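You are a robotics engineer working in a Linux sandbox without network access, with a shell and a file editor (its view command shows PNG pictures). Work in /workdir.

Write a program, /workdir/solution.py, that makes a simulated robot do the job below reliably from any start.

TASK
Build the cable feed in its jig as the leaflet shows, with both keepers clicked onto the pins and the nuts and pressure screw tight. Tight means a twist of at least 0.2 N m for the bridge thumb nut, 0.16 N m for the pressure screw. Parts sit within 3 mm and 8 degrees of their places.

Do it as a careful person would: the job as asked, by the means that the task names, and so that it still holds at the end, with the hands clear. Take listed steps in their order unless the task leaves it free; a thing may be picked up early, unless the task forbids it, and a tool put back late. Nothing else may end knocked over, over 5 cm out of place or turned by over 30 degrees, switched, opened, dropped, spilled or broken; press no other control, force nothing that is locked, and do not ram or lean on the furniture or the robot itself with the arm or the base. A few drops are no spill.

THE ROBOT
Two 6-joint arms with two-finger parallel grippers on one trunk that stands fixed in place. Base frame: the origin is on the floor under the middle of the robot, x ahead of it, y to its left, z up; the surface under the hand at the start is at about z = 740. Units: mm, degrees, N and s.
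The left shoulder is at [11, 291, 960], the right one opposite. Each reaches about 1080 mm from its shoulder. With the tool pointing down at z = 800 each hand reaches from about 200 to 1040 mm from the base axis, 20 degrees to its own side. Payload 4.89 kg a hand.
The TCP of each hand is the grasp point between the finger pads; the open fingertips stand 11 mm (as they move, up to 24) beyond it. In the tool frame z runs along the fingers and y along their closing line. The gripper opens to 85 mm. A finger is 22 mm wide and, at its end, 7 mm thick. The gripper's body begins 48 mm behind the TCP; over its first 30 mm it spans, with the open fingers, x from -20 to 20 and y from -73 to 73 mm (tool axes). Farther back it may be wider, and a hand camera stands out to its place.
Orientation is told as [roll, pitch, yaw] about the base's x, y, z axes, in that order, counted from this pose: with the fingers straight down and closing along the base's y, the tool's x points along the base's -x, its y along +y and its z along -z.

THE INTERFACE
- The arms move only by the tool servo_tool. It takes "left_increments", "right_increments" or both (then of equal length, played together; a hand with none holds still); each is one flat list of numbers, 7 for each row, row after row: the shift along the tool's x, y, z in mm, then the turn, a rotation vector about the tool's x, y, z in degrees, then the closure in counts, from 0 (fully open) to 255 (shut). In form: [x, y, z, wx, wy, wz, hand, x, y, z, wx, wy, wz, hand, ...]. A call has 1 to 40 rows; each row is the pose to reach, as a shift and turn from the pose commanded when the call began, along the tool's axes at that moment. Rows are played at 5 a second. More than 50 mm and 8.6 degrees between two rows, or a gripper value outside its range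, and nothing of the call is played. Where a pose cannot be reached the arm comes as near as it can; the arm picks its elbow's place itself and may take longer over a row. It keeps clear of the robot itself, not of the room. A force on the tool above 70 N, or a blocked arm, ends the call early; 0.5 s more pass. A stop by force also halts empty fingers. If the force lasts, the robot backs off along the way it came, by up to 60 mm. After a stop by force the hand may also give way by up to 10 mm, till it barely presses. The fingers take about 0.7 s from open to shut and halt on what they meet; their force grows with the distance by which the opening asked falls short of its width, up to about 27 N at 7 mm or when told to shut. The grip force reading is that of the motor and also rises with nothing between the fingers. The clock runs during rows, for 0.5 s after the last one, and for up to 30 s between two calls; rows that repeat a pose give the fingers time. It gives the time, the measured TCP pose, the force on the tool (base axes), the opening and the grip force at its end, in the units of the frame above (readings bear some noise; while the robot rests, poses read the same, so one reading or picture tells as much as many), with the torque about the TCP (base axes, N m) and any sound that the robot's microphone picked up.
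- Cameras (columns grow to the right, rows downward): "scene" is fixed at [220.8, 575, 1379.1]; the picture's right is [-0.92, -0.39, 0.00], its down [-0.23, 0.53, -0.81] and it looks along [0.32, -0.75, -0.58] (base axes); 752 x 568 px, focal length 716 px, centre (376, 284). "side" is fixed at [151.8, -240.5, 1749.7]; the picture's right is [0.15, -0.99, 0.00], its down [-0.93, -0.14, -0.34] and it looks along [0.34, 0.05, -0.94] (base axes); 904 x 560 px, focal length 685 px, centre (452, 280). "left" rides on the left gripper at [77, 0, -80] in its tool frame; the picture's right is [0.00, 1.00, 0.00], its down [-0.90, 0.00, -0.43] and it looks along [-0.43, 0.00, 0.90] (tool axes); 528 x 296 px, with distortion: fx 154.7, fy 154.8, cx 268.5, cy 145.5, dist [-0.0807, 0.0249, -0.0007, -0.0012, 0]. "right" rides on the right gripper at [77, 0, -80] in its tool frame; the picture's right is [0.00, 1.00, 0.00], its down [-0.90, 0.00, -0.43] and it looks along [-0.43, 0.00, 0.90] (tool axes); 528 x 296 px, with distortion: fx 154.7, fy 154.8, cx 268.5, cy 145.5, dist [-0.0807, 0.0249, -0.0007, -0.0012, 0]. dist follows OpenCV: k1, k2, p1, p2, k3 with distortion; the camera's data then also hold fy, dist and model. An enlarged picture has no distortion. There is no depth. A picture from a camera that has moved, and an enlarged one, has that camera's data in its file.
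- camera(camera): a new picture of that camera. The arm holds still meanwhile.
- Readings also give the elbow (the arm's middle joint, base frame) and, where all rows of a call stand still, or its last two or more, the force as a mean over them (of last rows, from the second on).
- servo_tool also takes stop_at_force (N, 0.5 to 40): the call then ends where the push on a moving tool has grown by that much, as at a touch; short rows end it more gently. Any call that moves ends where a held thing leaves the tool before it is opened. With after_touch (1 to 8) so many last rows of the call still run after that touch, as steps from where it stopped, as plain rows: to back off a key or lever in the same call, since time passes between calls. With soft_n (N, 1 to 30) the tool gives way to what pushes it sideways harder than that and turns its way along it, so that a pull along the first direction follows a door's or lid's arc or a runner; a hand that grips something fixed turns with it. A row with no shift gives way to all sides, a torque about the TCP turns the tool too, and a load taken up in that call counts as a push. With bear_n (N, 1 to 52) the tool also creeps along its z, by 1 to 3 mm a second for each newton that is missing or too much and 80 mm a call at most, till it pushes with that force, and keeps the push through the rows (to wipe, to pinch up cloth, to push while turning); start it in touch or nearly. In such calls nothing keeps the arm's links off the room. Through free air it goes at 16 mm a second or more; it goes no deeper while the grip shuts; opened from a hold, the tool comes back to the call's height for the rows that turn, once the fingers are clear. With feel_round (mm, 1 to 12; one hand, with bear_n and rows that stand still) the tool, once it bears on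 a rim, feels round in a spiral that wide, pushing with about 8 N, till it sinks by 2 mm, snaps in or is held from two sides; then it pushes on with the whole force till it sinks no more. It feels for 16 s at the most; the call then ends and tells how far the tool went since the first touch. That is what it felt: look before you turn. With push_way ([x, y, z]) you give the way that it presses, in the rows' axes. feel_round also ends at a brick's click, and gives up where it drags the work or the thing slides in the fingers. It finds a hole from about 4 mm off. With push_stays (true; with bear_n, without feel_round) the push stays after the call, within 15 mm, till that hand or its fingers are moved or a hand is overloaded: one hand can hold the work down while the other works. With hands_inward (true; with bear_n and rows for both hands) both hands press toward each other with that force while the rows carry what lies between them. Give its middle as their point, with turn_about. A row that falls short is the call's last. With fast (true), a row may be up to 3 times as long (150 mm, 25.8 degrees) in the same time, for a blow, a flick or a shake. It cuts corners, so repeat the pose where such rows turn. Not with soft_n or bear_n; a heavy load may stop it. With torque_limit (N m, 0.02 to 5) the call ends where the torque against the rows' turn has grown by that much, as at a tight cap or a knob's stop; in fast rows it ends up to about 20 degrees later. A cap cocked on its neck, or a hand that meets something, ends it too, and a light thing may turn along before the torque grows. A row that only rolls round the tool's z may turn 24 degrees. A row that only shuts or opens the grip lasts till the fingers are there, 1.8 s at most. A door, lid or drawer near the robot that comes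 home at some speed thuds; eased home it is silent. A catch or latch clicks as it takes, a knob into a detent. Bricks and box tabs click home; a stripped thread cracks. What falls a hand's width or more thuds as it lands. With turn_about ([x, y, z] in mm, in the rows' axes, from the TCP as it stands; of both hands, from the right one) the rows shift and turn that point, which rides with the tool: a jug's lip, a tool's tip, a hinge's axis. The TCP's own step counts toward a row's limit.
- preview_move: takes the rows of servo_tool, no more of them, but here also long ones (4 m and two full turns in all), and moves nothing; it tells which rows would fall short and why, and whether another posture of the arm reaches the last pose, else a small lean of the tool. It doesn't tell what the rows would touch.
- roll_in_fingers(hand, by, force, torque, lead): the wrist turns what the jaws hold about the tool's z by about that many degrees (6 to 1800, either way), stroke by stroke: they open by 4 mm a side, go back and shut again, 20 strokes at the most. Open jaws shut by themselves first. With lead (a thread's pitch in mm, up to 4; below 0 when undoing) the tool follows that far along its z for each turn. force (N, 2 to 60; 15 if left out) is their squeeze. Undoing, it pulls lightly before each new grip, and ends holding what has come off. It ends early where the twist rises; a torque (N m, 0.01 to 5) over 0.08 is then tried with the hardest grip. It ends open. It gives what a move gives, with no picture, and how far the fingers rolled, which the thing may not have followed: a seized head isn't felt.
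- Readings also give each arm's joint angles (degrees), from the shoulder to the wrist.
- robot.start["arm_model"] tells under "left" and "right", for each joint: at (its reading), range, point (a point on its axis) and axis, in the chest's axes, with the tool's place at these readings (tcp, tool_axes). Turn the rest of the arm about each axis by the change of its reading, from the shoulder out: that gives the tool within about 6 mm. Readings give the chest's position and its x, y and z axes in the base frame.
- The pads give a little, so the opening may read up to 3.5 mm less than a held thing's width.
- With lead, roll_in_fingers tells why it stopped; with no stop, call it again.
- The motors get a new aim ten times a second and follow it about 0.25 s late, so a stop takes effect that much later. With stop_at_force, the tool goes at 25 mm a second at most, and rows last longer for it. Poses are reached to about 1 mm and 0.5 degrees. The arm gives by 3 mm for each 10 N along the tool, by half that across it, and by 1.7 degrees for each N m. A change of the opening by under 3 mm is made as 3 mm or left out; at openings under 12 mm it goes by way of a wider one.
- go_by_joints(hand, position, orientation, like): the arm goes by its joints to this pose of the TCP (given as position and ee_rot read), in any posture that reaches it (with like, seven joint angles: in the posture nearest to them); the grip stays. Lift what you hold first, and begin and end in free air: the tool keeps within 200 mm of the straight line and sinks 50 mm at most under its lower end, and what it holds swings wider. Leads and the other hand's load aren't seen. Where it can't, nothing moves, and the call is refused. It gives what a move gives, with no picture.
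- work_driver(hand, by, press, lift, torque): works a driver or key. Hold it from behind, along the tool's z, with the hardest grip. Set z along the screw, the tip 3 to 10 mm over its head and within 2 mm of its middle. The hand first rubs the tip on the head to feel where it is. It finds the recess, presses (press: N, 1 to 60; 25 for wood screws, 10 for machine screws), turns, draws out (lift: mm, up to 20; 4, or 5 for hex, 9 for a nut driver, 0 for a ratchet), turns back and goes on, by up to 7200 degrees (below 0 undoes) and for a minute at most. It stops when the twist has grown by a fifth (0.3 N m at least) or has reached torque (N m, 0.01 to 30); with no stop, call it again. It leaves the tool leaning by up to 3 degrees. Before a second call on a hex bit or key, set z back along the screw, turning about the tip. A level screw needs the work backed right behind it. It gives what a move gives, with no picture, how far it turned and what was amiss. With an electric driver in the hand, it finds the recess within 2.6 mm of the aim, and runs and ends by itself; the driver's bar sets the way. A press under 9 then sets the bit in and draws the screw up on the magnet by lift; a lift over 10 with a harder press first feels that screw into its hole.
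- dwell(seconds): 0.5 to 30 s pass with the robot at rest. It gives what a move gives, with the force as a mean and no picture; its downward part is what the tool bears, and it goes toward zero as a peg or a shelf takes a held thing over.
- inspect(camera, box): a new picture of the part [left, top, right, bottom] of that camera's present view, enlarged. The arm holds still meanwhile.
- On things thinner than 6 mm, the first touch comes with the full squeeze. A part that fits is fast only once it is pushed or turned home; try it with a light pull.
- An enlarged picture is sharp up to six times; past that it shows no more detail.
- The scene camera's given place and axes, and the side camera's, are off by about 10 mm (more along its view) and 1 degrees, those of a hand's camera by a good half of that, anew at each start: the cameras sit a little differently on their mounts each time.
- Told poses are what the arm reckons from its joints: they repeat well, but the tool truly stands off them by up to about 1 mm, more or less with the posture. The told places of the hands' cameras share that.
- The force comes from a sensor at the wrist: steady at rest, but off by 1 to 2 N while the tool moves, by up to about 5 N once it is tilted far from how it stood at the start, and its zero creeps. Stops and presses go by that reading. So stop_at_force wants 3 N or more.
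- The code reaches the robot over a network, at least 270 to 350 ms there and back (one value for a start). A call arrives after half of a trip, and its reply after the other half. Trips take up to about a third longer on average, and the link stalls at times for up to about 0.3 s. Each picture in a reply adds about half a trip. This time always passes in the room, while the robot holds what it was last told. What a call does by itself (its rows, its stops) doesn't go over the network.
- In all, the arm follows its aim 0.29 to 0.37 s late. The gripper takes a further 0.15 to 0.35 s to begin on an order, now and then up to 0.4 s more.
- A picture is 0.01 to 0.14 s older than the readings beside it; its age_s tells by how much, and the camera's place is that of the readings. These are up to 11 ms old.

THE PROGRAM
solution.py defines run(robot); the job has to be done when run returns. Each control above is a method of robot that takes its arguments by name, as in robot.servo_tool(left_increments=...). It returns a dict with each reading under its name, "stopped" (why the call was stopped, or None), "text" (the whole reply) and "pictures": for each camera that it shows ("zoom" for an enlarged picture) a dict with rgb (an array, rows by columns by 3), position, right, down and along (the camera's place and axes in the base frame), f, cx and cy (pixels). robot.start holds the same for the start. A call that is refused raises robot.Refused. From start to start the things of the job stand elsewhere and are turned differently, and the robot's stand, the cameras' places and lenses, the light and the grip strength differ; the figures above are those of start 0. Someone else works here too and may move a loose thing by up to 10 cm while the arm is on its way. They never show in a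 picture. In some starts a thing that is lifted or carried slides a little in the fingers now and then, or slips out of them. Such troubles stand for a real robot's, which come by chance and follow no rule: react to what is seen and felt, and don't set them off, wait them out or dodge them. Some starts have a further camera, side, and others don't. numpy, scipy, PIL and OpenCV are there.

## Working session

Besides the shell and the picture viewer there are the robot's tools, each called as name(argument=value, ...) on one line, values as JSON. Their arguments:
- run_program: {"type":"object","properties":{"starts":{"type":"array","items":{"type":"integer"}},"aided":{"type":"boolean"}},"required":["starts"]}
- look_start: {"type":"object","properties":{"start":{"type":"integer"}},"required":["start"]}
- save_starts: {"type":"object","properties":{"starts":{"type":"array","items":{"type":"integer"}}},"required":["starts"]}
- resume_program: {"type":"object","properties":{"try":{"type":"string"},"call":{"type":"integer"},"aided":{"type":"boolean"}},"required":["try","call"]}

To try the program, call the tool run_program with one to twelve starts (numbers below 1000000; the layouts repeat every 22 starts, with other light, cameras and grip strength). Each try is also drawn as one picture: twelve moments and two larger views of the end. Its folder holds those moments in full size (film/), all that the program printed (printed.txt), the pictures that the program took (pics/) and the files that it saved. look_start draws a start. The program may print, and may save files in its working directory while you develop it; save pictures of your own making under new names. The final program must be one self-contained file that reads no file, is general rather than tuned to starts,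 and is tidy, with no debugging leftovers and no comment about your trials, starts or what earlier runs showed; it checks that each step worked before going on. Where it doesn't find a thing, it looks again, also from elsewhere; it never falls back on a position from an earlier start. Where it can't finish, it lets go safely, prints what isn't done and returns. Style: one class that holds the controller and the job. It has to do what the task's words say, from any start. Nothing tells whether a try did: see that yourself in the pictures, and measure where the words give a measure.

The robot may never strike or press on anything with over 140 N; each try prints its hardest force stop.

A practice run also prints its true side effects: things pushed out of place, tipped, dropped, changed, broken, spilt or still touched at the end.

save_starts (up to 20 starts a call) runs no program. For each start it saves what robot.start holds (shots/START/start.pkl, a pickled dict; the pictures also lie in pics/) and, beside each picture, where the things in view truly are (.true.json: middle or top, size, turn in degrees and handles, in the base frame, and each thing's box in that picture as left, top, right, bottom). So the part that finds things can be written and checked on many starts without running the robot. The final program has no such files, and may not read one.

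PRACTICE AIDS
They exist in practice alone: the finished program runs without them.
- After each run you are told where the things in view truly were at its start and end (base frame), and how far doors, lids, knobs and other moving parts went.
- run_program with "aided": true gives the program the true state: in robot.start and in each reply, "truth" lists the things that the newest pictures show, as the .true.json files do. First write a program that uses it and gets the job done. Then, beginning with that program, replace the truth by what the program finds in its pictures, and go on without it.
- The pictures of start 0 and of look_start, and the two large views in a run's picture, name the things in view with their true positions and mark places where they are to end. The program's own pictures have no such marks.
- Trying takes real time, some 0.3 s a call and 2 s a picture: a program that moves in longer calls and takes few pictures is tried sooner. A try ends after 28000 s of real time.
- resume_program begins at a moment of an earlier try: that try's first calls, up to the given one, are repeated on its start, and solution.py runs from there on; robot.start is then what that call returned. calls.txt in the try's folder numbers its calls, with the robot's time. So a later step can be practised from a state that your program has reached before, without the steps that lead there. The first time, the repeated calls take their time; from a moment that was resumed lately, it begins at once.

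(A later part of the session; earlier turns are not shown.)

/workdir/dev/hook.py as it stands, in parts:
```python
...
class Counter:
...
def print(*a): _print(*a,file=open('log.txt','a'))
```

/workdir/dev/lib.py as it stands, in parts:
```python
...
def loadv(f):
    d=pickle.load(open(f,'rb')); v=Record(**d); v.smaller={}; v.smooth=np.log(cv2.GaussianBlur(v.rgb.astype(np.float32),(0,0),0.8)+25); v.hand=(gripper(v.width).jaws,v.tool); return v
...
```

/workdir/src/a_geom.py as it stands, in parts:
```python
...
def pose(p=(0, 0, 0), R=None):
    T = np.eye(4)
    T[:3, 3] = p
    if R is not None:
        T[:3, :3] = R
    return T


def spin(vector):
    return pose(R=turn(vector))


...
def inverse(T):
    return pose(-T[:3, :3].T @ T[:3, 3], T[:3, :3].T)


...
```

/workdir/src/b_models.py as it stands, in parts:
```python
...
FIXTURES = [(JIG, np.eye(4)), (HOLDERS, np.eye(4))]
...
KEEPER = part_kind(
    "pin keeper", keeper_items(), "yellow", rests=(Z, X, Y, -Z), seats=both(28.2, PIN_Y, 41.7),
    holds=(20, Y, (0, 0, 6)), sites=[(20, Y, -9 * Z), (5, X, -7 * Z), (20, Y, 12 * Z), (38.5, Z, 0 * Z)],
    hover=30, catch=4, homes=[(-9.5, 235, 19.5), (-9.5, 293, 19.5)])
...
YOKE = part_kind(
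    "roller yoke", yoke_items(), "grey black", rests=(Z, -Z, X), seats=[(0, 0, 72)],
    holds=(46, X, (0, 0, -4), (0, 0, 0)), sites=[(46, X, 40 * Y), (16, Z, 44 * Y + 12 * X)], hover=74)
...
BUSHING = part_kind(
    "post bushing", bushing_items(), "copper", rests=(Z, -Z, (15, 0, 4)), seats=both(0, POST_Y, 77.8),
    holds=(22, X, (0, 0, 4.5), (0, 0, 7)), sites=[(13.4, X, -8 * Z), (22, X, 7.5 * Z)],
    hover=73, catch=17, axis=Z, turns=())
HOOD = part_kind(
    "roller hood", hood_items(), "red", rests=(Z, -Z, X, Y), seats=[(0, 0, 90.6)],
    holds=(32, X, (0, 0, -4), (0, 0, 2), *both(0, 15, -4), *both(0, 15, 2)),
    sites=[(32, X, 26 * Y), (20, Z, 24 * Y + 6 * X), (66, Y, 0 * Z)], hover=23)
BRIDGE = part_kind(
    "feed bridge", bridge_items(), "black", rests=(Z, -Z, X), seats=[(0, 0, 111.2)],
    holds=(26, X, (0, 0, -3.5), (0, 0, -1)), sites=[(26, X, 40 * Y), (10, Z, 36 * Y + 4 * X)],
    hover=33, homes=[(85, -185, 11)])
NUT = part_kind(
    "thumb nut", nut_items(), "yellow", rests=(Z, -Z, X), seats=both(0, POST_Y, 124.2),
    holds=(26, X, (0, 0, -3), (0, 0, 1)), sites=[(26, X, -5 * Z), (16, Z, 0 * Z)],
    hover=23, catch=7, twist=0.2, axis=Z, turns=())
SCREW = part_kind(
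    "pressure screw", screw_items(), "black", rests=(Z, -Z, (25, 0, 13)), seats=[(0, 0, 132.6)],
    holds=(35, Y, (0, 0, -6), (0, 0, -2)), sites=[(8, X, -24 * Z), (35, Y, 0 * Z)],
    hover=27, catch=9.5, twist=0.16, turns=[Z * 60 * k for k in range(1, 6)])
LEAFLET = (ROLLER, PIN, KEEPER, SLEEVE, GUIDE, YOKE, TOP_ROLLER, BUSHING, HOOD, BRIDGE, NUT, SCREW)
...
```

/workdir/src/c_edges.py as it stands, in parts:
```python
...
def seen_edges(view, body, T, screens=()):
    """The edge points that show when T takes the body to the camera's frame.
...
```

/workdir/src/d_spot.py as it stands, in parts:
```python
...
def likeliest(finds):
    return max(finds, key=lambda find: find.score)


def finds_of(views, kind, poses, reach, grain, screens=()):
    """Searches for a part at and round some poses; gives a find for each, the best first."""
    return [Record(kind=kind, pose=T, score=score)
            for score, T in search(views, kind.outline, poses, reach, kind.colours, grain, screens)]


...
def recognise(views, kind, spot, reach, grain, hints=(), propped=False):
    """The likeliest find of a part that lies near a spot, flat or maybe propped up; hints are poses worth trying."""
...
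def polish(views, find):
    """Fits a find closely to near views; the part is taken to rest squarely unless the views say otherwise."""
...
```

View /workdir/pics/m.png

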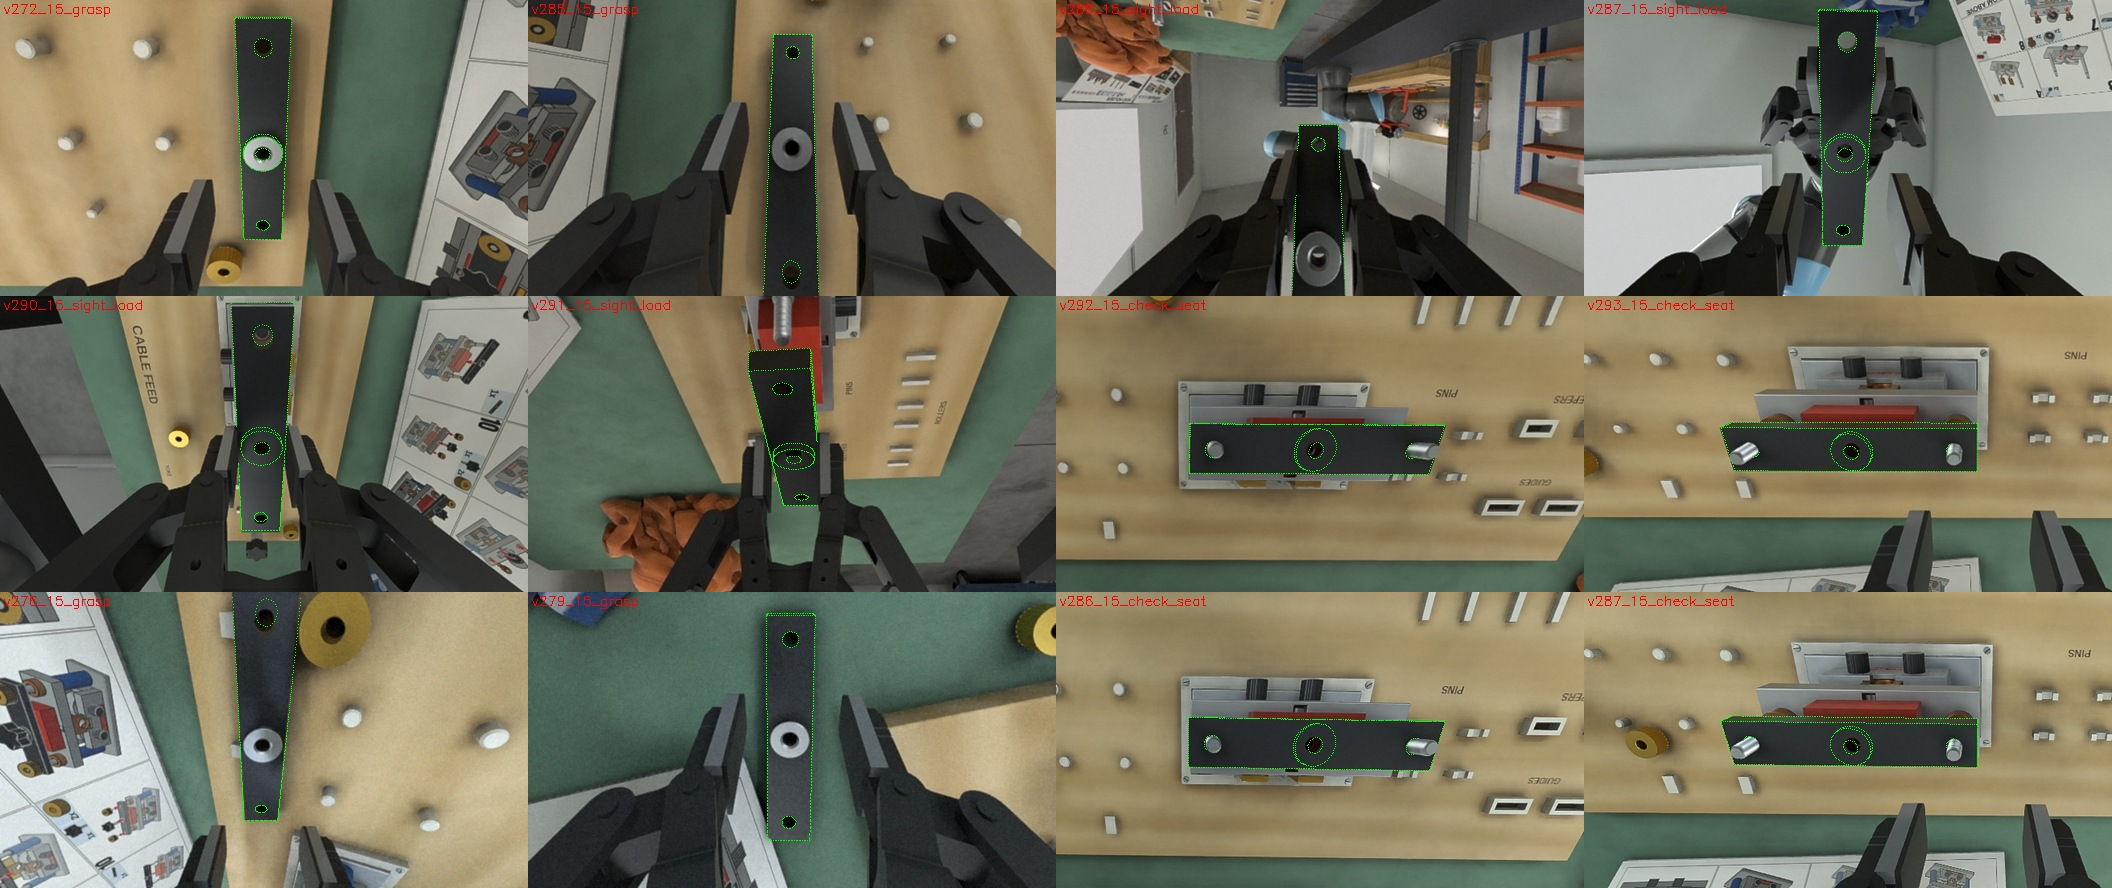

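```bash
cd /workdir && cat src/c_edges.py; sed -n 1,115p src/d_search.py
```

```text
# ---------------------------------------------------------------- fitting shapes to pictures

EDGE_SLOPE = 0.02
FINE = (1.2, 0.8, 0.5, 0.35)


def make_view(picture):
    """A picture with its told camera pose and the smoothed logarithm of its colours."""
    u, _, vt = np.linalg.svd(np.stack([picture["right"], picture["down"], picture["along"]], 1))
    rgb = np.asarray(picture["rgb"])
    return Record(rgb=rgb, told=pose(picture["position"], u @ vt), f=float(picture["f"]),
                  centre=np.array([picture["cx"], picture["cy"]]) - 0.5, size=np.array(rgb.shape[1::-1]), smaller={},
                  smooth=np.log(cv2.GaussianBlur(rgb.astype(np.float32), (0, 0), 0.8) + 25))


def project(view, points):
    """Pixels of points given in the camera's frame."""
    return view.centre + view.f * points[..., :2] / np.maximum(points[..., 2:], 1.0)


def sample(image, pixels):
    pixels = pixels.astype(np.float32)
    return cv2.remap(image, pixels[..., 0], pixels[..., 1], cv2.INTER_LINEAR, borderMode=cv2.BORDER_REPLICATE)


def seen_edges(view, body, T, screens=()):
    """The edge points that show when T takes the body to the camera's frame.

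    Screens are (shape, pose in the camera's frame) of whatever may stand in the way.
    Gives the points in the body's frame, their pixels, the normals there and the edges' foreshortening.
    """
    eye = inverse(T)[:3, 3]
    points, ways = contour(body, eye)
    ahead = carry(T, points)
    pixels = project(view, ahead)
    keep = (ahead[:, 2] > 15) & (pixels > 3).all(1) & (pixels < view.size - 4).all(1)
    keep[keep] = open_to(body, points[keep], eye)
    for screen, place in screens:
        back = inverse(place)
        keep[keep] = open_to(screen, carry(back, ahead[keep]), back[:3, 3], -0.05)
    tangent = project(view, carry(T, points[keep] + 0.1 * ways[keep])) - pixels[keep]
    length = np.linalg.norm(tangent, axis=1) * ahead[keep, 2] / (0.1 * view.f)
    return points[keep], pixels[keep], unit(tangent)[:, ::-1] * (1, -1), np.minimum(length, 1.0)


def contrast(view, pixels, normals, reach):
    """How strong an edge is at each whole pixel along each normal, from 0 to 1, and its raw slope."""
    steps = np.arange(-reach - 1, reach + 2)[None, :, None]
    along = (normals[:, ::-1] * (1, -1))[:, None]
    before, on, after = (sample(view.smooth, pixels[:, None] + steps * normals[:, None] + k * along)
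                         for k in (-1.5, 0, 1.5))
    mean = (before + on + after) / 3
    slope = np.linalg.norm(mean[:, 2:] - mean[:, :-2], axis=2) / 2
    aslant = np.linalg.norm(after - before, axis=2)[:, 1:-1] / 3
    slope = np.maximum(slope - 0.7 * aslant, 0)
    return slope ** 2 / (slope ** 2 + EDGE_SLOPE ** 2), slope


def nearest_edges(view, pixels, normals, spread):
    """Offset along each normal to the likeliest edge, and how much that edge is worth."""
    reach = int(min(2.2 * spread + 2, 45))
    strength, slope = contrast(view, pixels, normals, reach)
    left, mid, right = slope[:, :-2], slope[:, 1:-1], slope[:, 2:]
    peak = (mid >= left) & (mid > right)
    offsets = np.arange(1 - reach, reach) + np.clip((right - left) / (2 * (2 * mid - left - right) + 1e-9), -0.5, 0.5)
    worth = peak * strength[:, 1:-1] * np.exp(-0.5 * (offsets / spread) ** 2)
    best = np.arange(len(pixels)), (worth * (mid + 1e-6) ** 0.3).argmax(1)
    return offsets[best], worth[best]


def fit_edges(views, body, place, start, slack, spreads, screens):
    """Finds the numbers x for which place(x)[i] lays the body's edges on those in views[i].

    Slack holds the numbers' likely distances from zero; spreads (mm) are the widths of successive searches.
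    Gives x and the share of the edges that was found.
    """
    x, slack, found = np.array(start, float), np.asarray(slack, float), 0.0
    for spread in spreads:
        poses = place(x)
        moved = [place(x + 1e-3 * step) for step in np.eye(len(x))]
        slopes, misses, worths, scales, shown = [], [], [], [], []
        for i, view in enumerate(views):
            points, pixels, normals, length = seen_edges(view, body, poses[i], screens[i])
            if len(points) < 5:
                continue
            grain = np.median(carry(poses[i], points)[:, 2]) / view.f
            width = max(spread / grain, 1.2)
            offsets, worth = nearest_edges(view, pixels, normals, width)
            others = np.array([m[i] for m in moved])
            ahead = points @ others[:, :3, :3].transpose(0, 2, 1) + others[:, None, :3, 3]
            slopes.append(((project(view, ahead) - pixels) * normals).sum(2).T * 1e3 * grain)
            misses.append(offsets * grain)
            worths.append(worth * length)
            scales.append(np.full(len(points), 0.5 * width * grain))
            shown.append(length)
        if not slopes:
            return x, 0.0
        J, miss, worth, scale = map(np.concatenate, (slopes, misses, worths, scales))
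        step = np.zeros(len(x))
        for _ in range(5):
            weight = worth / (1 + ((miss - J @ step) / scale) ** 2) / (3 * scale) ** 2 * min(body.step, 3) / 3
            normal = J.T @ (weight[:, None] * J) + np.diag(slack ** -2.0)
            step = np.linalg.solve(normal, J.T @ (weight * miss) - x / slack ** 2)
        x = x + step
        found = worth.sum() / np.concatenate(shown).sum()
    return x, float(found)


# ---------------------------------------------------------------- searching pictures for shapes

def coarse(view, point, grain):
    """The view shrunk to about `grain` mm a pixel at a point, with a map of its edges for each of eight normals."""
    shrink = max(1.0, grain * view.f / carry(inverse(view.eye), point)[2])
    width = 24 * round(view.size[0] / shrink / 24)
    if width not in view.smaller:
        k = width / view.size[0]
        rgb = cv2.resize(view.rgb, None, fx=k, fy=k, interpolation=cv2.INTER_AREA).astype(np.float32)
        down, right = np.gradient(np.log(cv2.GaussianBlur(rgb, (0, 0), 0.6) + 25), axis=(0, 1))
        maps = []
        for t in np.arange(8) * np.pi / 8:
            c, s = np.cos(t), np.sin(t)
            slope = np.linalg.norm(right * c + down * s, axis=2)
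            step = np.round(np.array([s, c]) * 1.2).astype(int)
            crest = (slope >= np.roll(slope, step, (0, 1))) & (slope > np.roll(slope, -step, (0, 1)))
            slope = crest * np.maximum(slope - np.linalg.norm(down * c - right * s, axis=2), 0)
            strength = (slope ** 2 / (slope ** 2 + EDGE_SLOPE ** 2)).astype(np.float32)
            maps.append(np.minimum(3 * cv2.GaussianBlur(strength, (0, 0), 1.2), 1)
                        - 2 * cv2.GaussianBlur(strength, (0, 0), 6))
        view.smaller[width] = Record(rgb=rgb, eye=view.eye, f=view.f * k, centre=(view.centre + 0.5) * k - 0.5,
                                     size=np.array(rgb.shape[1::-1]), edges=np.array(maps),
                                     colours=colour_names(rgb, view.wood))
    return view.smaller[width]


def rays(view, pixels):
    """Directions, in the camera's frame, of the rays through pixels."""
    return np.concatenate([(pixels - view.centre) / view.f, np.ones_like(pixels[..., :1])], -1)


def stencil(view, body, T, screens):
    """Where to read a view's maps for a body at a pose: map numbers, pixels, weights and a score to begin with.

    Maps 0 to 7 hold edges; map 8 holds the body's colour, which counts for it inside its outline, against it outside.
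    """
    _, pixels, normals, length = seen_edges(view, body, T, screens)
    if len(pixels) < 8:
        return None
    layers = np.round(np.arctan2(normals[:, 1], normals[:, 0]) * 8 / np.pi).astype(int) % 8
    beside = np.vstack([pixels + 2.2 * normals, pixels - 2.2 * normals])
    back = inverse(T)
    inside = np.isfinite(entry(body, back[:3, 3], rays(view, beside) @ back[:3, :3].T, 0))
    shares = np.where(inside, 1 / max(inside.sum(), 1), -1 / max((~inside).sum(), 1))
    plenty = (length.sum() / body.usual) ** 0.6
    return (np.r_[layers, np.full(len(beside), 8)], np.vstack([pixels, beside]),
            np.r_[plenty * length / length.sum(), COLOUR_WEIGHT * shares], 0.2 * (1 - plenty))


def search(views, body, poses, reach, colours=(), grain=1.0, screens=()):
    """Slides each pose level by up to `reach` and scores it on the views; gives (score, pose) pairs, best first."""
    steps = np.arange(-int(reach / grain / 1.5), int(reach / grain / 1.5) + 1) * grain * 1.5
    shifts = np.stack(np.meshgrid(steps, steps, [0]), -1).reshape(-1, 3)
    scores = np.zeros((len(poses), len(shifts)))
    for view in views:
        view = coarse(view, poses[0][:3, 3], grain)
        colour = np.isin(view.colours, colours)
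        border = int(3 * reach / grain) + 8
        maps = np.concatenate([view.edges, colour[None]], dtype=np.float32)
        maps = np.pad(maps, ((0, 0), (border, border), (border, border)))
        strides = np.array([1, maps.shape[2]])
        back = inverse(view.eye)
        hiding = [(screen, back @ place) for screen, place in screens]
        for score, T in zip(scores, poses):
            marks = stencil(view, body, back @ T, hiding)
            if marks:
                layers, pixels, weights, base = marks
                moves = project(view, carry(back, T[:3, 3] + shifts)) - project(view, carry(back, T[:3, 3]))
                moves = np.clip(np.round(moves), 4 - border, border - 4).astype(int) @ strides
                spots = layers * maps[0].size + (np.round(pixels).astype(int) + border) @ strides
                score += (base + maps.ravel()[moves[:, None] + spots] @ weights) / len(views)
    found = [(score.max(), shifted(T, shifts[score.argmax()])) for score, T in zip(scores, poses)]
    return sorted(found, key=lambda pair: -pair[0])


def refine(views, body, T, slack, spreads, screens=(), axes=np.eye(3)):
    """Fits a body's pose to views, within a slack of shifts and turns along the axes.

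    Screens are (shape, pose) pairs. Gives the pose and the share of the body's edges that was found.
    """
    def moved(x):
        return pose(T[:3, 3] + axes @ x[:3], turn(axes @ x[3:]) @ T[:3, :3])

    backs = [inverse(view.eye) for view in views]
    hiding = [[(screen, back @ place) for screen, place in [*screens, view.hand]] for view, back in zip(views, backs)]
    x, found = fit_edges(views, body, lambda x: [back @ moved(x) for back in backs], [0] * 6, slack, spreads, hiding)
    return moved(x), found


def find_jig(view):
    """The jig's pose in a view whose place is only roughly known, and the share of its edges that was found."""
    guesses = [pose(Z * z, turn(Z * twist)) for z in range(-32, 33, 8) for twist in (-4, 0, 4)]
    fits = [refine([view], JIG, T, [20, 20, 20, 2, 2, 5], (4, 3, 2, 1.5, 1, 0.6))
            for _, T in search([view], JIG, guesses, 48, grain=1.5)[:4]]
    return max(fits, key=lambda fit: fit[1])


def reconcile(views, jigs):
    """The corrections of the camera's pose on the hand and of the jig's pose that make views of the jig agree.

    Jigs are the poses at which the views show it. Also gives the share of its edges that was found.
    """
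    def place(x):
        return [inverse(view.eye @ nudge(x[:6])) @ nudge(x[6:]) for view in views]

    def misses(x):
        return np.ravel([carry(view.eye @ T, corners) - carry(seen, corners)
                         for view, T, seen in zip(views, place(x), jigs)])

    corners, slack = JIG.points[::150], [15, 15, 25, 2, 2, 2, 50, 50, 20, 0.2, 0.2, 9]
    hiding = [[(view.hand[0], inverse(view.eye) @ view.hand[1])] for view in views]
    x = least_squares(misses, np.zeros(12), loss="soft_l1").x
    x, found = fit_edges(views, JIG, place, x, slack, (1.5, 1, 0.7, 0.5), hiding)
```

```bash
cd /workdir && cat dev/pairs.py; ls dev; for r in runs/0*; do n=$(ls $r/*examine.pkl 2>/dev/null | wc -l); [ $n -gt 0 ] && echo -n "$(basename $r):$n "; done; echo; grep -h "^examine" runs/0*/log.txt | grep -E "^examine (feed|roller yoke|roller hood|thumb|post)" | awk '{ $1=""; print }' | sed 's/.*-> //' | python3 -c "
import sys,re,collections
c=collections.Counter()
for l in sys.stdin:
    m=re.findall(r'\[([^\]]*)\]',l); z=float(m[1].split()[2]); c[(l.split('[')[0], 'up' if z>0.9 else 'down' if z<-0.9 else 'other')]+=1
for k in sorted(c): print(k,c[k])"
```

```text
from lib import *
import re,os
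K={k.name:k for k in LEAFLET}
def pairs(run):
    """(views, load, tool, screens, logged) for each sight_load of a run"""
    F=sorted(glob.glob(run+'/v*_sight_load.pkl')); L=open(run+'/log.txt').read().splitlines(); seen=[]; rec=[]
    for l in L:
        nums=lambda l:[float(x) for x in re.findall(r'-?\d+\.?\d*',l)]
        if l.startswith('jig seen'): n=nums(l); seen.append(nudge(n[1:7]) if n[0]>0.4 else np.eye(4))
        if l.startswith('in hand'): rec.append((seen[0]@inverse(seen[1]) if len(seen)==2 else np.eye(4),nums(l))); seen=[]
    for k,(c,log) in enumerate(rec):
        yield F[2*k],F[2*k+1],c,log
def load(a,b,c):
    V=[loadv(a),loadv(b)]; name,grip,width=V[0].held; tool=V[0].tool; V[1].eye=c@V[1].eye
    screens=[(gripper(round(width)).screen,tool)]+FIXTURES+[(K[n].body,T) for n,T in V[0].done]
    return V,Record(kind=K[name],grip=grip,width=width),tool,screens
if __name__=='__main__':
  for run in sorted(glob.glob('runs/01[79]_*')):
    if not glob.glob(run+'/v*_sight_load.pkl'): continue
    d={'left':[],'right':[]}
    for a,b,c,log in pairs(run): d[pickle.load(open(a,'rb'))['who']].append(log[1:4])
    print(run,[(k,np.median(v,0).round(2),(1.48*np.median(np.abs(v-np.median(v,0)),0)).round(2)) for k,v in d.items() if v])
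ba.py
base0.py
dims.py
dims2.py
e1.py
e2.py
e3.py
e4.py
edit.py
h_collect.py
h_guide.py
h_job.py
h_pin.py
h_stress.py
hook.py
inf0.pkl
inf1.pkl
j0.pkl
jigfit.pkl
k0.pkl
kfit.py
lib.py
old_class.txt
ortho.py
pairs.py
sl.sh
steplog.sh
t1.py
t2.py
t3.py
t4.py
t5.py
t_calib.py
t_close.py
t_drop.py
t_g56.py
t_g56b.py
t_hand.py
t_inf.py
t_inf2.py
t_mount.py
t_pin.py
t_pin32.py
t_plan.py
t_screw.py
t_seat.py
t_survey.py
t_watch.py
017_start25:38 017_start27:8 017_start28:40 017_start33:44 017_start36:40 017_start40:42 017_start41:36 017_start42:40 018_start33:2 019_start44:38 019_start48:44 019_start49:44 019_start51:40 019_start53:42 019_start56:44 019_start59:44 019_start63:42 020_start23:40 020_start24:38 020_start30:38 020_start32:56 020_start35:38 020_start38:38 020_start39:40 020_start43:46 022_start45:50 022_start46:56 022_start47:74 022_start50:74 022_start52:60 022_start55:56 022_start58:68 022_start62:56 
('feed bridge ', 'down') 3
('feed bridge ', 'up') 32
('pin keeper ', 'other') 1
('post bushing ', 'down') 12
('post bushing ', 'other') 4
('post bushing ', 'up') 59
('roller hood ', 'down') 1
('roller hood ', 'other') 2
('roller hood ', 'up') 36
('roller yoke ', 'up') 41
('thumb nut ', 'down') 3
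('thumb nut ', 'other') 2
('thumb nut ', 'up') 68
```

```bash
cd /workdir && cp -r src src_bak_022 && cat > dev/t_flip.py <<'EOF'
from lib import *
import re
K={k.name:k for k in LEAFLET}
part=int(sys.argv[1]); out=[]
def shown(views,kind,T):
    return sum(seen_edges(v,kind.body,inverse(v.eye)@T,[(b,inverse(v.eye)@P) for b,P in [v.hand,*FIXTURES]])[3].sum() for v in views)
n=0
for run in sorted(glob.glob('runs/022_*')+glob.glob('runs/020_*'),reverse=True):
    F=sorted(glob.glob(run+'/v*_examine.pkl')); L=[l for l in open(run+'/log.txt') if l.startswith('examine')]
    assert len(F)==2*len(L),run
    for k,l in enumerate(L):
        kind=K[l.split('-> ')[1].split(' [')[0]]
        m=[np.array(x.split(),float) for x in re.findall(r'\[([^\]]*)\]',l)]
        if kind not in (BRIDGE,YOKE,HOOD,NUT,BUSHING,KEEPER,SCREW): continue
        if kind in (NUT,BUSHING,KEEPER,SCREW) and m[1][2]>0.9 and k%5: continue
        n+=1
        if n%2!=part: continue
        V=[loadv(F[2*k]),loadv(F[2*k+1])]
        f=recognise(V,kind,m[0][:2],4,0.6)
        if f.score<0.75: f=likeliest([f,recognise(V,kind,m[0][:2],4,0.6,propped=True)])
        a=polish(V,f); b=polish(V,Record(kind=kind,pose=a.pose@spin(Y*180),score=a.score))
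        sa,sb=shown(V,kind,a.pose),shown(V,kind,b.pose)
        ra,rb=(finds_of(V,kind,[x.pose],0,0.6)[0].score for x in(a,b))
        print(run[5:],F[2*k].split('/')[-1][:7],kind.name,'log',m[1][2],'| a',a.pose[2,2].round(2),round(a.found,2),round(sa),round(ra,2),'| b',b.pose[2,2].round(2),round(b.found,2),round(sb),round(rb,2),'| ev',round(sa*(a.found-.45)),round(sb*(b.found-.45)),flush=True)
        out.append((F[2*k],F[2*k+1],kind.name,a.pose,b.pose))
pickle.dump(out,open(f'dev/flip{part}.pkl','wb'))
EOF
export OMP_NUM_THREADS=1 OPENBLAS_NUM_THREADS=1; time (python3 dev/t_flip.py 0 > /tmp/f0.txt & python3 dev/t_flip.py 1 > /tmp/f1.txt; wait); cat /tmp/f0.txt /tmp/f1.txt | sort -k3,4 -s | cut -c5- | sed 's/start//'
```

```text
62 v261_15 feed bridge log 1.0 | a 1.0 0.85 1376 0.9 | b -1.0 0.85 1119 0.83 | ev 550 453
62 v277_15 feed bridge log -1.0 | a 1.0 0.81 1334 0.9 | b -1.0 0.81 1078 0.9 | ev 481 390
55 v270_15 feed bridge log 1.0 | a 1.0 0.86 1376 0.96 | b -1.0 0.88 1119 0.89 | ev 566 479
46 v253_15 feed bridge log 1.0 | a 1.0 0.87 1374 1.0 | b -1.0 0.89 1118 0.89 | ev 582 487
45 v215_15 feed bridge log 1.0 | a -1.0 0.85 1116 0.82 | b 1.0 0.83 1376 0.58 | ev 451 524
43 v193_15 feed bridge log 1.0 | a 1.0 0.9 1374 0.96 | b -1.0 0.92 1117 0.87 | ev 613 522
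39 v162_15 feed bridge log 1.0 | a 1.0 0.8 1377 0.93 | b -1.0 0.8 1120 0.91 | ev 478 392
35 v161_15 feed bridge log 1.0 | a 1.0 0.81 1378 0.91 | b -1.0 0.81 1119 0.86 | ev 497 406
32 v261_15 feed bridge log 1.0 | a 1.0 0.76 1377 0.92 | b -1.0 0.75 1120 0.91 | ev 428 336
30 v163_15 feed bridge log 1.0 | a 1.0 0.91 1375 1.0 | b -1.0 0.93 1118 0.91 | ev 639 538
24 v159_15 feed bridge log 1.0 | a 1.0 0.83 1376 0.95 | b -1.0 0.84 1119 0.9 | ev 525 434
23 v177_15 feed bridge log 1.0 | a 1.0 0.87 1375 0.96 | b -1.0 0.88 1118 0.87 | ev 583 478
62 v274_15 feed bridge log -0.94 | a -0.94 0.85 1121 0.92 | b 0.94 0.85 1383 1.0 | ev 444 556
58 v350_15 feed bridge log 1.0 | a 1.0 0.76 1376 0.88 | b -1.0 0.76 1119 0.82 | ev 429 343
55 v283_15 feed bridge log -1.0 | a 1.0 0.84 1373 0.99 | b -1.0 0.84 1116 0.88 | ev 532 437
52 v271_15 feed bridge log 1.0 | a 1.0 0.86 1375 0.91 | b -1.0 0.86 1119 0.87 | ev 558 461
47 v380_15 feed bridge log 1.0 | a 1.0 0.88 1376 0.99 | b -1.0 0.9 1118 0.96 | ev 592 502
46 v240_15 feed bridge log 1.0 | a 1.0 0.89 1374 1.0 | b -1.0 0.9 1117 0.89 | ev 605 498
45 v202_15 feed bridge log 1.0 | a 1.0 0.9 1376 0.96 | b -1.0 0.92 1117 0.94 | ev 624 525
38 v161_15 feed bridge log 1.0 | a 1.0 0.79 1376 0.94 | b -1.0 0.81 1120 0.89 | ev 474 403
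52 v086_04 pin keeper log 0.45 | a 0.45 0.76 286 0.95 | b -0.45 0.68 292 0.92 | ev 89 67
52 v111_05 pin keeper log -1.0 | a -1.0 0.8 271 1.1 | b 1.0 0.69 265 0.93 | ev 94 64
50 v071_05 pin keeper log 1.0 | a 1.0 0.74 200 0.88 | b -1.0 0.59 208 0.78 | ev 58 28
47 v124_05 pin keeper log 0.45 | a 0.45 0.77 249 0.89 | b -0.48 0.65 271 0.87 | ev 79 54
47 v148_05 pin keeper log -0.49 | a 0.45 0.78 257 0.91 | b -0.46 0.67 271 0.9 | ev 84 60
47 v174_05 pin keeper log -1.0 | a -1.0 0.82 273 1.17 | b 1.0 0.7 269 0.97 | ev 102 67
45 v073_04 pin keeper log 1.0 | a 1.0 0.81 200 0.9 | b -1.0 0.62 208 0.82 | ev 71 35
35 v069_05 pin keeper log 1.0 | a 1.0 0.77 198 0.92 | b -1.0 0.6 206 0.81 | ev 64 32
62 v073_04 pin keeper log 1.0 | a 1.0 0.77 194 0.92 | b -1.0 0.61 200 0.82 | ev 62 32
58 v123_05 pin keeper log -0.0 | a -0.0 0.88 352 1.2 | b 0.0 0.77 353 1.11 | ev 151 114
52 v073_04 pin keeper log 1.0 | a 1.0 0.73 194 0.92 | b -1.0 0.6 201 0.8 | ev 54 31
52 v098_05 pin keeper log 0.0 | a -0.0 0.82 351 1.15 | b 0.0 0.73 350 1.07 | ev 131 99
47 v112_05 pin keeper log 0.5 | a -0.45 0.65 272 0.9 | b 0.46 0.76 255 0.92 | ev 55 79
47 v136_05 pin keeper log 0.45 | a 0.46 0.77 254 0.92 | b -0.46 0.66 272 0.92 | ev 82 58
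47 v161_05 pin keeper log -0.46 | a 0.46 0.78 268 1.03 | b -0.46 0.68 279 1.0 | ev 90 65
39 v063_04 pin keeper log 1.0 | a 1.0 0.74 198 0.82 | b -1.0 0.59 205 0.75 | ev 57 28
38 v069_05 pin keeper log 1.0 | a 1.0 0.75 194 0.84 | b -1.0 0.6 199 0.76 | ev 59 29
32 v127_05 pin keeper log 1.0 | a 1.0 0.81 197 0.91 | b -1.0 0.63 204 0.8 | ev 71 36
30 v073_05 pin keeper log 1.0 | a 1.0 0.78 195 0.88 | b -1.0 0.6 202 0.8 | ev 65 30
24 v069_05 pin keeper log 1.0 | a 1.0 0.78 191 0.89 | b -1.0 0.6 203 0.76 | ev 64 30
23 v069_05 pin keeper log 1.0 | a 1.0 0.67 196 0.83 | b -1.0 0.56 203 0.74 | ev 44 21
62 v239_13 post bushing log 1.0 | a 1.0 0.83 312 1.23 | b -0.98 0.39 409 0.52 | ev 119 -25
58 v301_13 post bushing log -1.0 | a -1.0 0.69 400 1.1 | b 1.0 0.39 308 0.67 | ev 94 -18
55 v250_13 post bushing log -1.0 | a -1.0 0.79 400 1.12 | b 1.0 0.4 310 0.51 | ev 136 -16
47 v301_12 post bushing log 1.0 | a 1.0 0.88 310 1.27 | b -1.0 0.35 399 0.51 | ev 134 -39
45 v172_12 post bushing log 1.0 | a 1.0 0.8 309 1.24 | b -1.0 0.38 399 0.52 | ev 107 -28
43 v164_12 post bushing log -1.0 | a -1.0 0.75 400 1.2 | b 0.99 0.43 302 0.61 | ev 119 -6
35 v141_13 post bushing log -1.0 | a -1.0 0.74 398 1.07 | b 1.0 0.51 309 0.73 | ev 116 19
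58 v314_13 post bushing log -1.0 | a -1.0 0.76 399 1.12 | b 1.0 0.41 312 0.48 | ev 122 -14
55 v241_12 post bushing log 1.0 | a 1.0 0.85 311 1.06 | b -0.98 0.35 408 0.42 | ev 126 -40
52 v231_12 post bushing log 1.0 | a 1.0 0.84 311 1.21 | b -0.99 0.4 401 0.53 | ev 121 -21
43 v151_12 post bushing log 1.0 | a 1.0 0.78 310 1.2 | b -0.99 0.38 402 0.51 | ev 102 -26
38 v141_13 post bushing log -1.0 | a -1.0 0.71 399 1.13 | b 1.0 0.39 308 0.69 | ev 104 -19
52 v324_18 pressure screw log -1.0 | a -1.0 0.69 724 0.9 | b 1.0 0.67 486 0.76 | ev 176 106
58 v325_14 roller hood log 1.0 | a 1.0 0.88 619 1.15 | b -1.0 0.59 940 0.99 | ev 266 134
58 v341_14 roller hood log 1.0 | a 1.0 0.91 630 1.24 | b -1.0 0.62 954 1.05 | ev 293 158
52 v262_14 roller hood log 1.0 | a 1.0 0.87 614 1.18 | b -1.0 0.62 932 1.05 | ev 259 157
47 v371_14 roller hood log 1.0 | a 1.0 0.91 619 1.11 | b -1.0 0.61 939 0.94 | ev 283 146
46 v231_14 roller hood log 1.0 | a 1.0 0.9 574 1.3 | b -1.0 0.58 888 1.09 | ev 261 113
45 v193_14 roller hood log 1.0 | a 1.0 0.84 629 1.2 | b -1.0 0.58 953 1.02 | ev 247 123
38 v152_14 roller hood log 1.0 | a 1.0 0.8 630 1.08 | b -1.0 0.54 954 0.93 | ev 220 84
32 v239_14 roller hood log 1.0 | a 1.0 0.65 625 1.07 | b -1.0 0.47 947 0.91 | ev 128 18
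62 v248_14 roller hood log 0.92 | a 0.92 0.89 594 1.18 | b -0.92 0.62 899 1.04 | ev 262 157
58 v338_14 roller hood log 1.0 | a 1.0 0.83 620 1.17 | b -1.0 0.56 942 0.99 | ev 234 101
55 v261_14 roller hood log 1.0 | a 1.0 0.91 619 1.19 | b -1.0 0.61 938 1.02 | ev 283 153
47 v358_14 roller hood log 1.0 | a 1.0 0.92 618 1.07 | b -1.0 0.62 938 0.91 | ev 293 155
45 v190_14 roller hood log 0.81 | a 0.81 0.86 611 1.21 | b -0.81 0.6 914 1.05 | ev 250 138
43 v184_14 roller hood log 1.0 | a 1.0 0.85 622 1.16 | b -1.0 0.59 943 1.01 | ev 249 129
39 v153_14 roller hood log 1.0 | a 1.0 0.7 616 1.01 | b -1.0 0.47 936 0.86 | ev 156 21
35 v152_14 roller hood log 0.92 | a 0.92 0.84 582 1.22 | b -0.92 0.56 896 1.03 | ev 226 97
32 v226_14 roller hood log 1.0 | a 1.0 0.9 509 1.21 | b -1.0 0.56 826 1.01 | ev 228 91
32 v252_14 roller hood log 1.0 | a 1.0 0.78 625 1.14 | b -1.0 0.52 947 0.96 | ev 208 70
30 v154_14 roller hood log 1.0 | a 1.0 0.9 614 1.19 | b -1.0 0.6 931 1.02 | ev 274 140
24 v150_14 roller hood log 1.0 | a 1.0 0.87 506 1.21 | b -1.0 0.57 822 1.03 | ev 213 99
23 v168_14 roller hood log 0.81 | a 0.81 0.87 610 1.22 | b -0.81 0.61 910 1.05 | ev 258 141
62 v186_10 roller yoke log 1.0 | a 1.0 0.87 1684 1.1 | b -1.0 0.87 1472 1.01 | ev 705 621
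58 v240_10 roller yoke log 1.0 | a 1.0 0.77 1703 1.02 | b -1.0 0.77 1492 0.93 | ev 546 473
55 v210_10 roller yoke log 1.0 | a 1.0 0.84 1761 1.09 | b -1.0 0.84 1548 0.99 | ev 687 598
52 v200_10 roller yoke log 1.0 | a 1.0 0.84 1765 1.14 | b -1.0 0.84 1553 1.07 | ev 690 605
50 v173_10 roller yoke log 1.0 | a 1.0 0.76 1768 1.06 | b -1.0 0.76 1556 0.99 | ev 556 476
43 v133_10 roller yoke log 1.0 | a 1.0 0.86 1764 1.12 | b -1.0 0.86 1551 1.04 | ev 716 632
39 v042_02 roller yoke log 1.0 | a 1.0 0.74 1758 1.08 | b -1.0 0.73 1546 0.99 | ev 516 434
39 v117_10 roller yoke log 1.0 | a 1.0 0.82 1766 1.04 | b -1.0 0.81 1554 1.02 | ev 659 563
38 v114_10 roller yoke log 1.0 | a 1.0 0.83 1675 1.09 | b -1.0 0.83 1465 1.01 | ev 643 562
32 v172_10 roller yoke log 1.0 | a 1.0 0.76 1708 1.04 | b -1.0 0.76 1495 0.99 | ev 524 467
30 v118_10 roller yoke log 1.0 | a 1.0 0.87 1765 1.18 | b -1.0 0.87 1553 1.1 | ev 748 647
24 v114_10 roller yoke log 1.0 | a 1.0 0.83 1667 1.08 | b -1.0 0.82 1454 1.0 | ev 627 536
23 v114_10 roller yoke log 1.0 | a 1.0 0.81 1686 1.03 | b -1.0 0.81 1475 0.94 | ev 615 533
62 v199_10 roller yoke log 1.0 | a 1.0 0.89 1682 1.1 | b -1.0 0.89 1471 1.02 | ev 732 642
58 v253_10 roller yoke log 1.0 | a 1.0 0.78 1704 1.02 | b -1.0 0.78 1493 0.94 | ev 569 495
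55 v197_10 roller yoke log 1.0 | a 1.0 0.84 1762 1.1 | b -1.0 0.84 1548 1.01 | ev 692 602
52 v187_10 roller yoke log 1.0 | a 1.0 0.87 1765 1.15 | b -1.0 0.86 1554 1.09 | ev 733 642
50 v160_10 roller yoke log 1.0 | a 1.0 0.76 1767 1.07 | b -1.0 0.75 1556 1.0 | ev 543 466
47 v279_10 roller yoke log 1.0 | a 1.0 0.84 1729 1.08 | b -1.0 0.84 1515 0.99 | ev 672 589
46 v169_10 roller yoke log 1.0 | a 1.0 0.83 1661 1.06 | b -1.0 0.82 1448 0.97 | ev 625 532
45 v141_10 roller yoke log 1.0 | a 1.0 0.85 1687 1.03 | b -1.0 0.84 1476 0.93 | ev 679 582
43 v120_10 roller yoke log 1.0 | a 1.0 0.86 1764 1.12 | b -1.0 0.86 1551 1.03 | ev 719 631
35 v114_10 roller yoke log 1.0 | a 1.0 0.8 1765 1.09 | b -1.0 0.78 1555 0.99 | ev 613 520
62 v310_17 thumb nut log -1.0 | a -1.0 0.8 441 1.24 | b 1.0 0.75 308 1.12 | ev 156 93
58 v359_16 thumb nut log -1.0 | a -1.0 0.79 439 1.27 | b 1.0 0.75 308 1.15 | ev 148 92
55 v294_16 thumb nut log 1.0 | a 1.0 0.81 308 1.25 | b -1.0 0.51 441 1.03 | ev 111 26
52 v280_16 thumb nut log 1.0 | a 1.0 0.81 308 1.25 | b -1.0 0.54 440 1.02 | ev 111 39
47 v415_17 thumb nut log 1.0 | a 1.0 0.81 307 1.27 | b -1.0 0.51 441 1.04 | ev 111 29
32 v282_17 thumb nut log -0.0 | a -0.0 0.6 290 0.95 | b -0.0 0.48 336 0.76 | ev 45 9
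62 v288_16 thumb nut log 1.0 | a 1.0 0.81 308 1.23 | b -1.0 0.54 441 1.05 | ev 110 42
46 v288_16 thumb nut log 1.0 | a 1.0 0.81 307 1.27 | b -1.0 0.51 442 1.03 | ev 109 27
43 v202_16 thumb nut log 1.0 | a 1.0 0.89 308 1.24 | b -1.0 0.58 441 1.02 | ev 135 55
32 v279_17 thumb nut log -0.0 | a -0.0 0.63 315 1.08 | b 0.0 0.54 313 0.92 | ev 57 27
real	1m25.500s
user	2m47.113s
sys	0m0.872s
```

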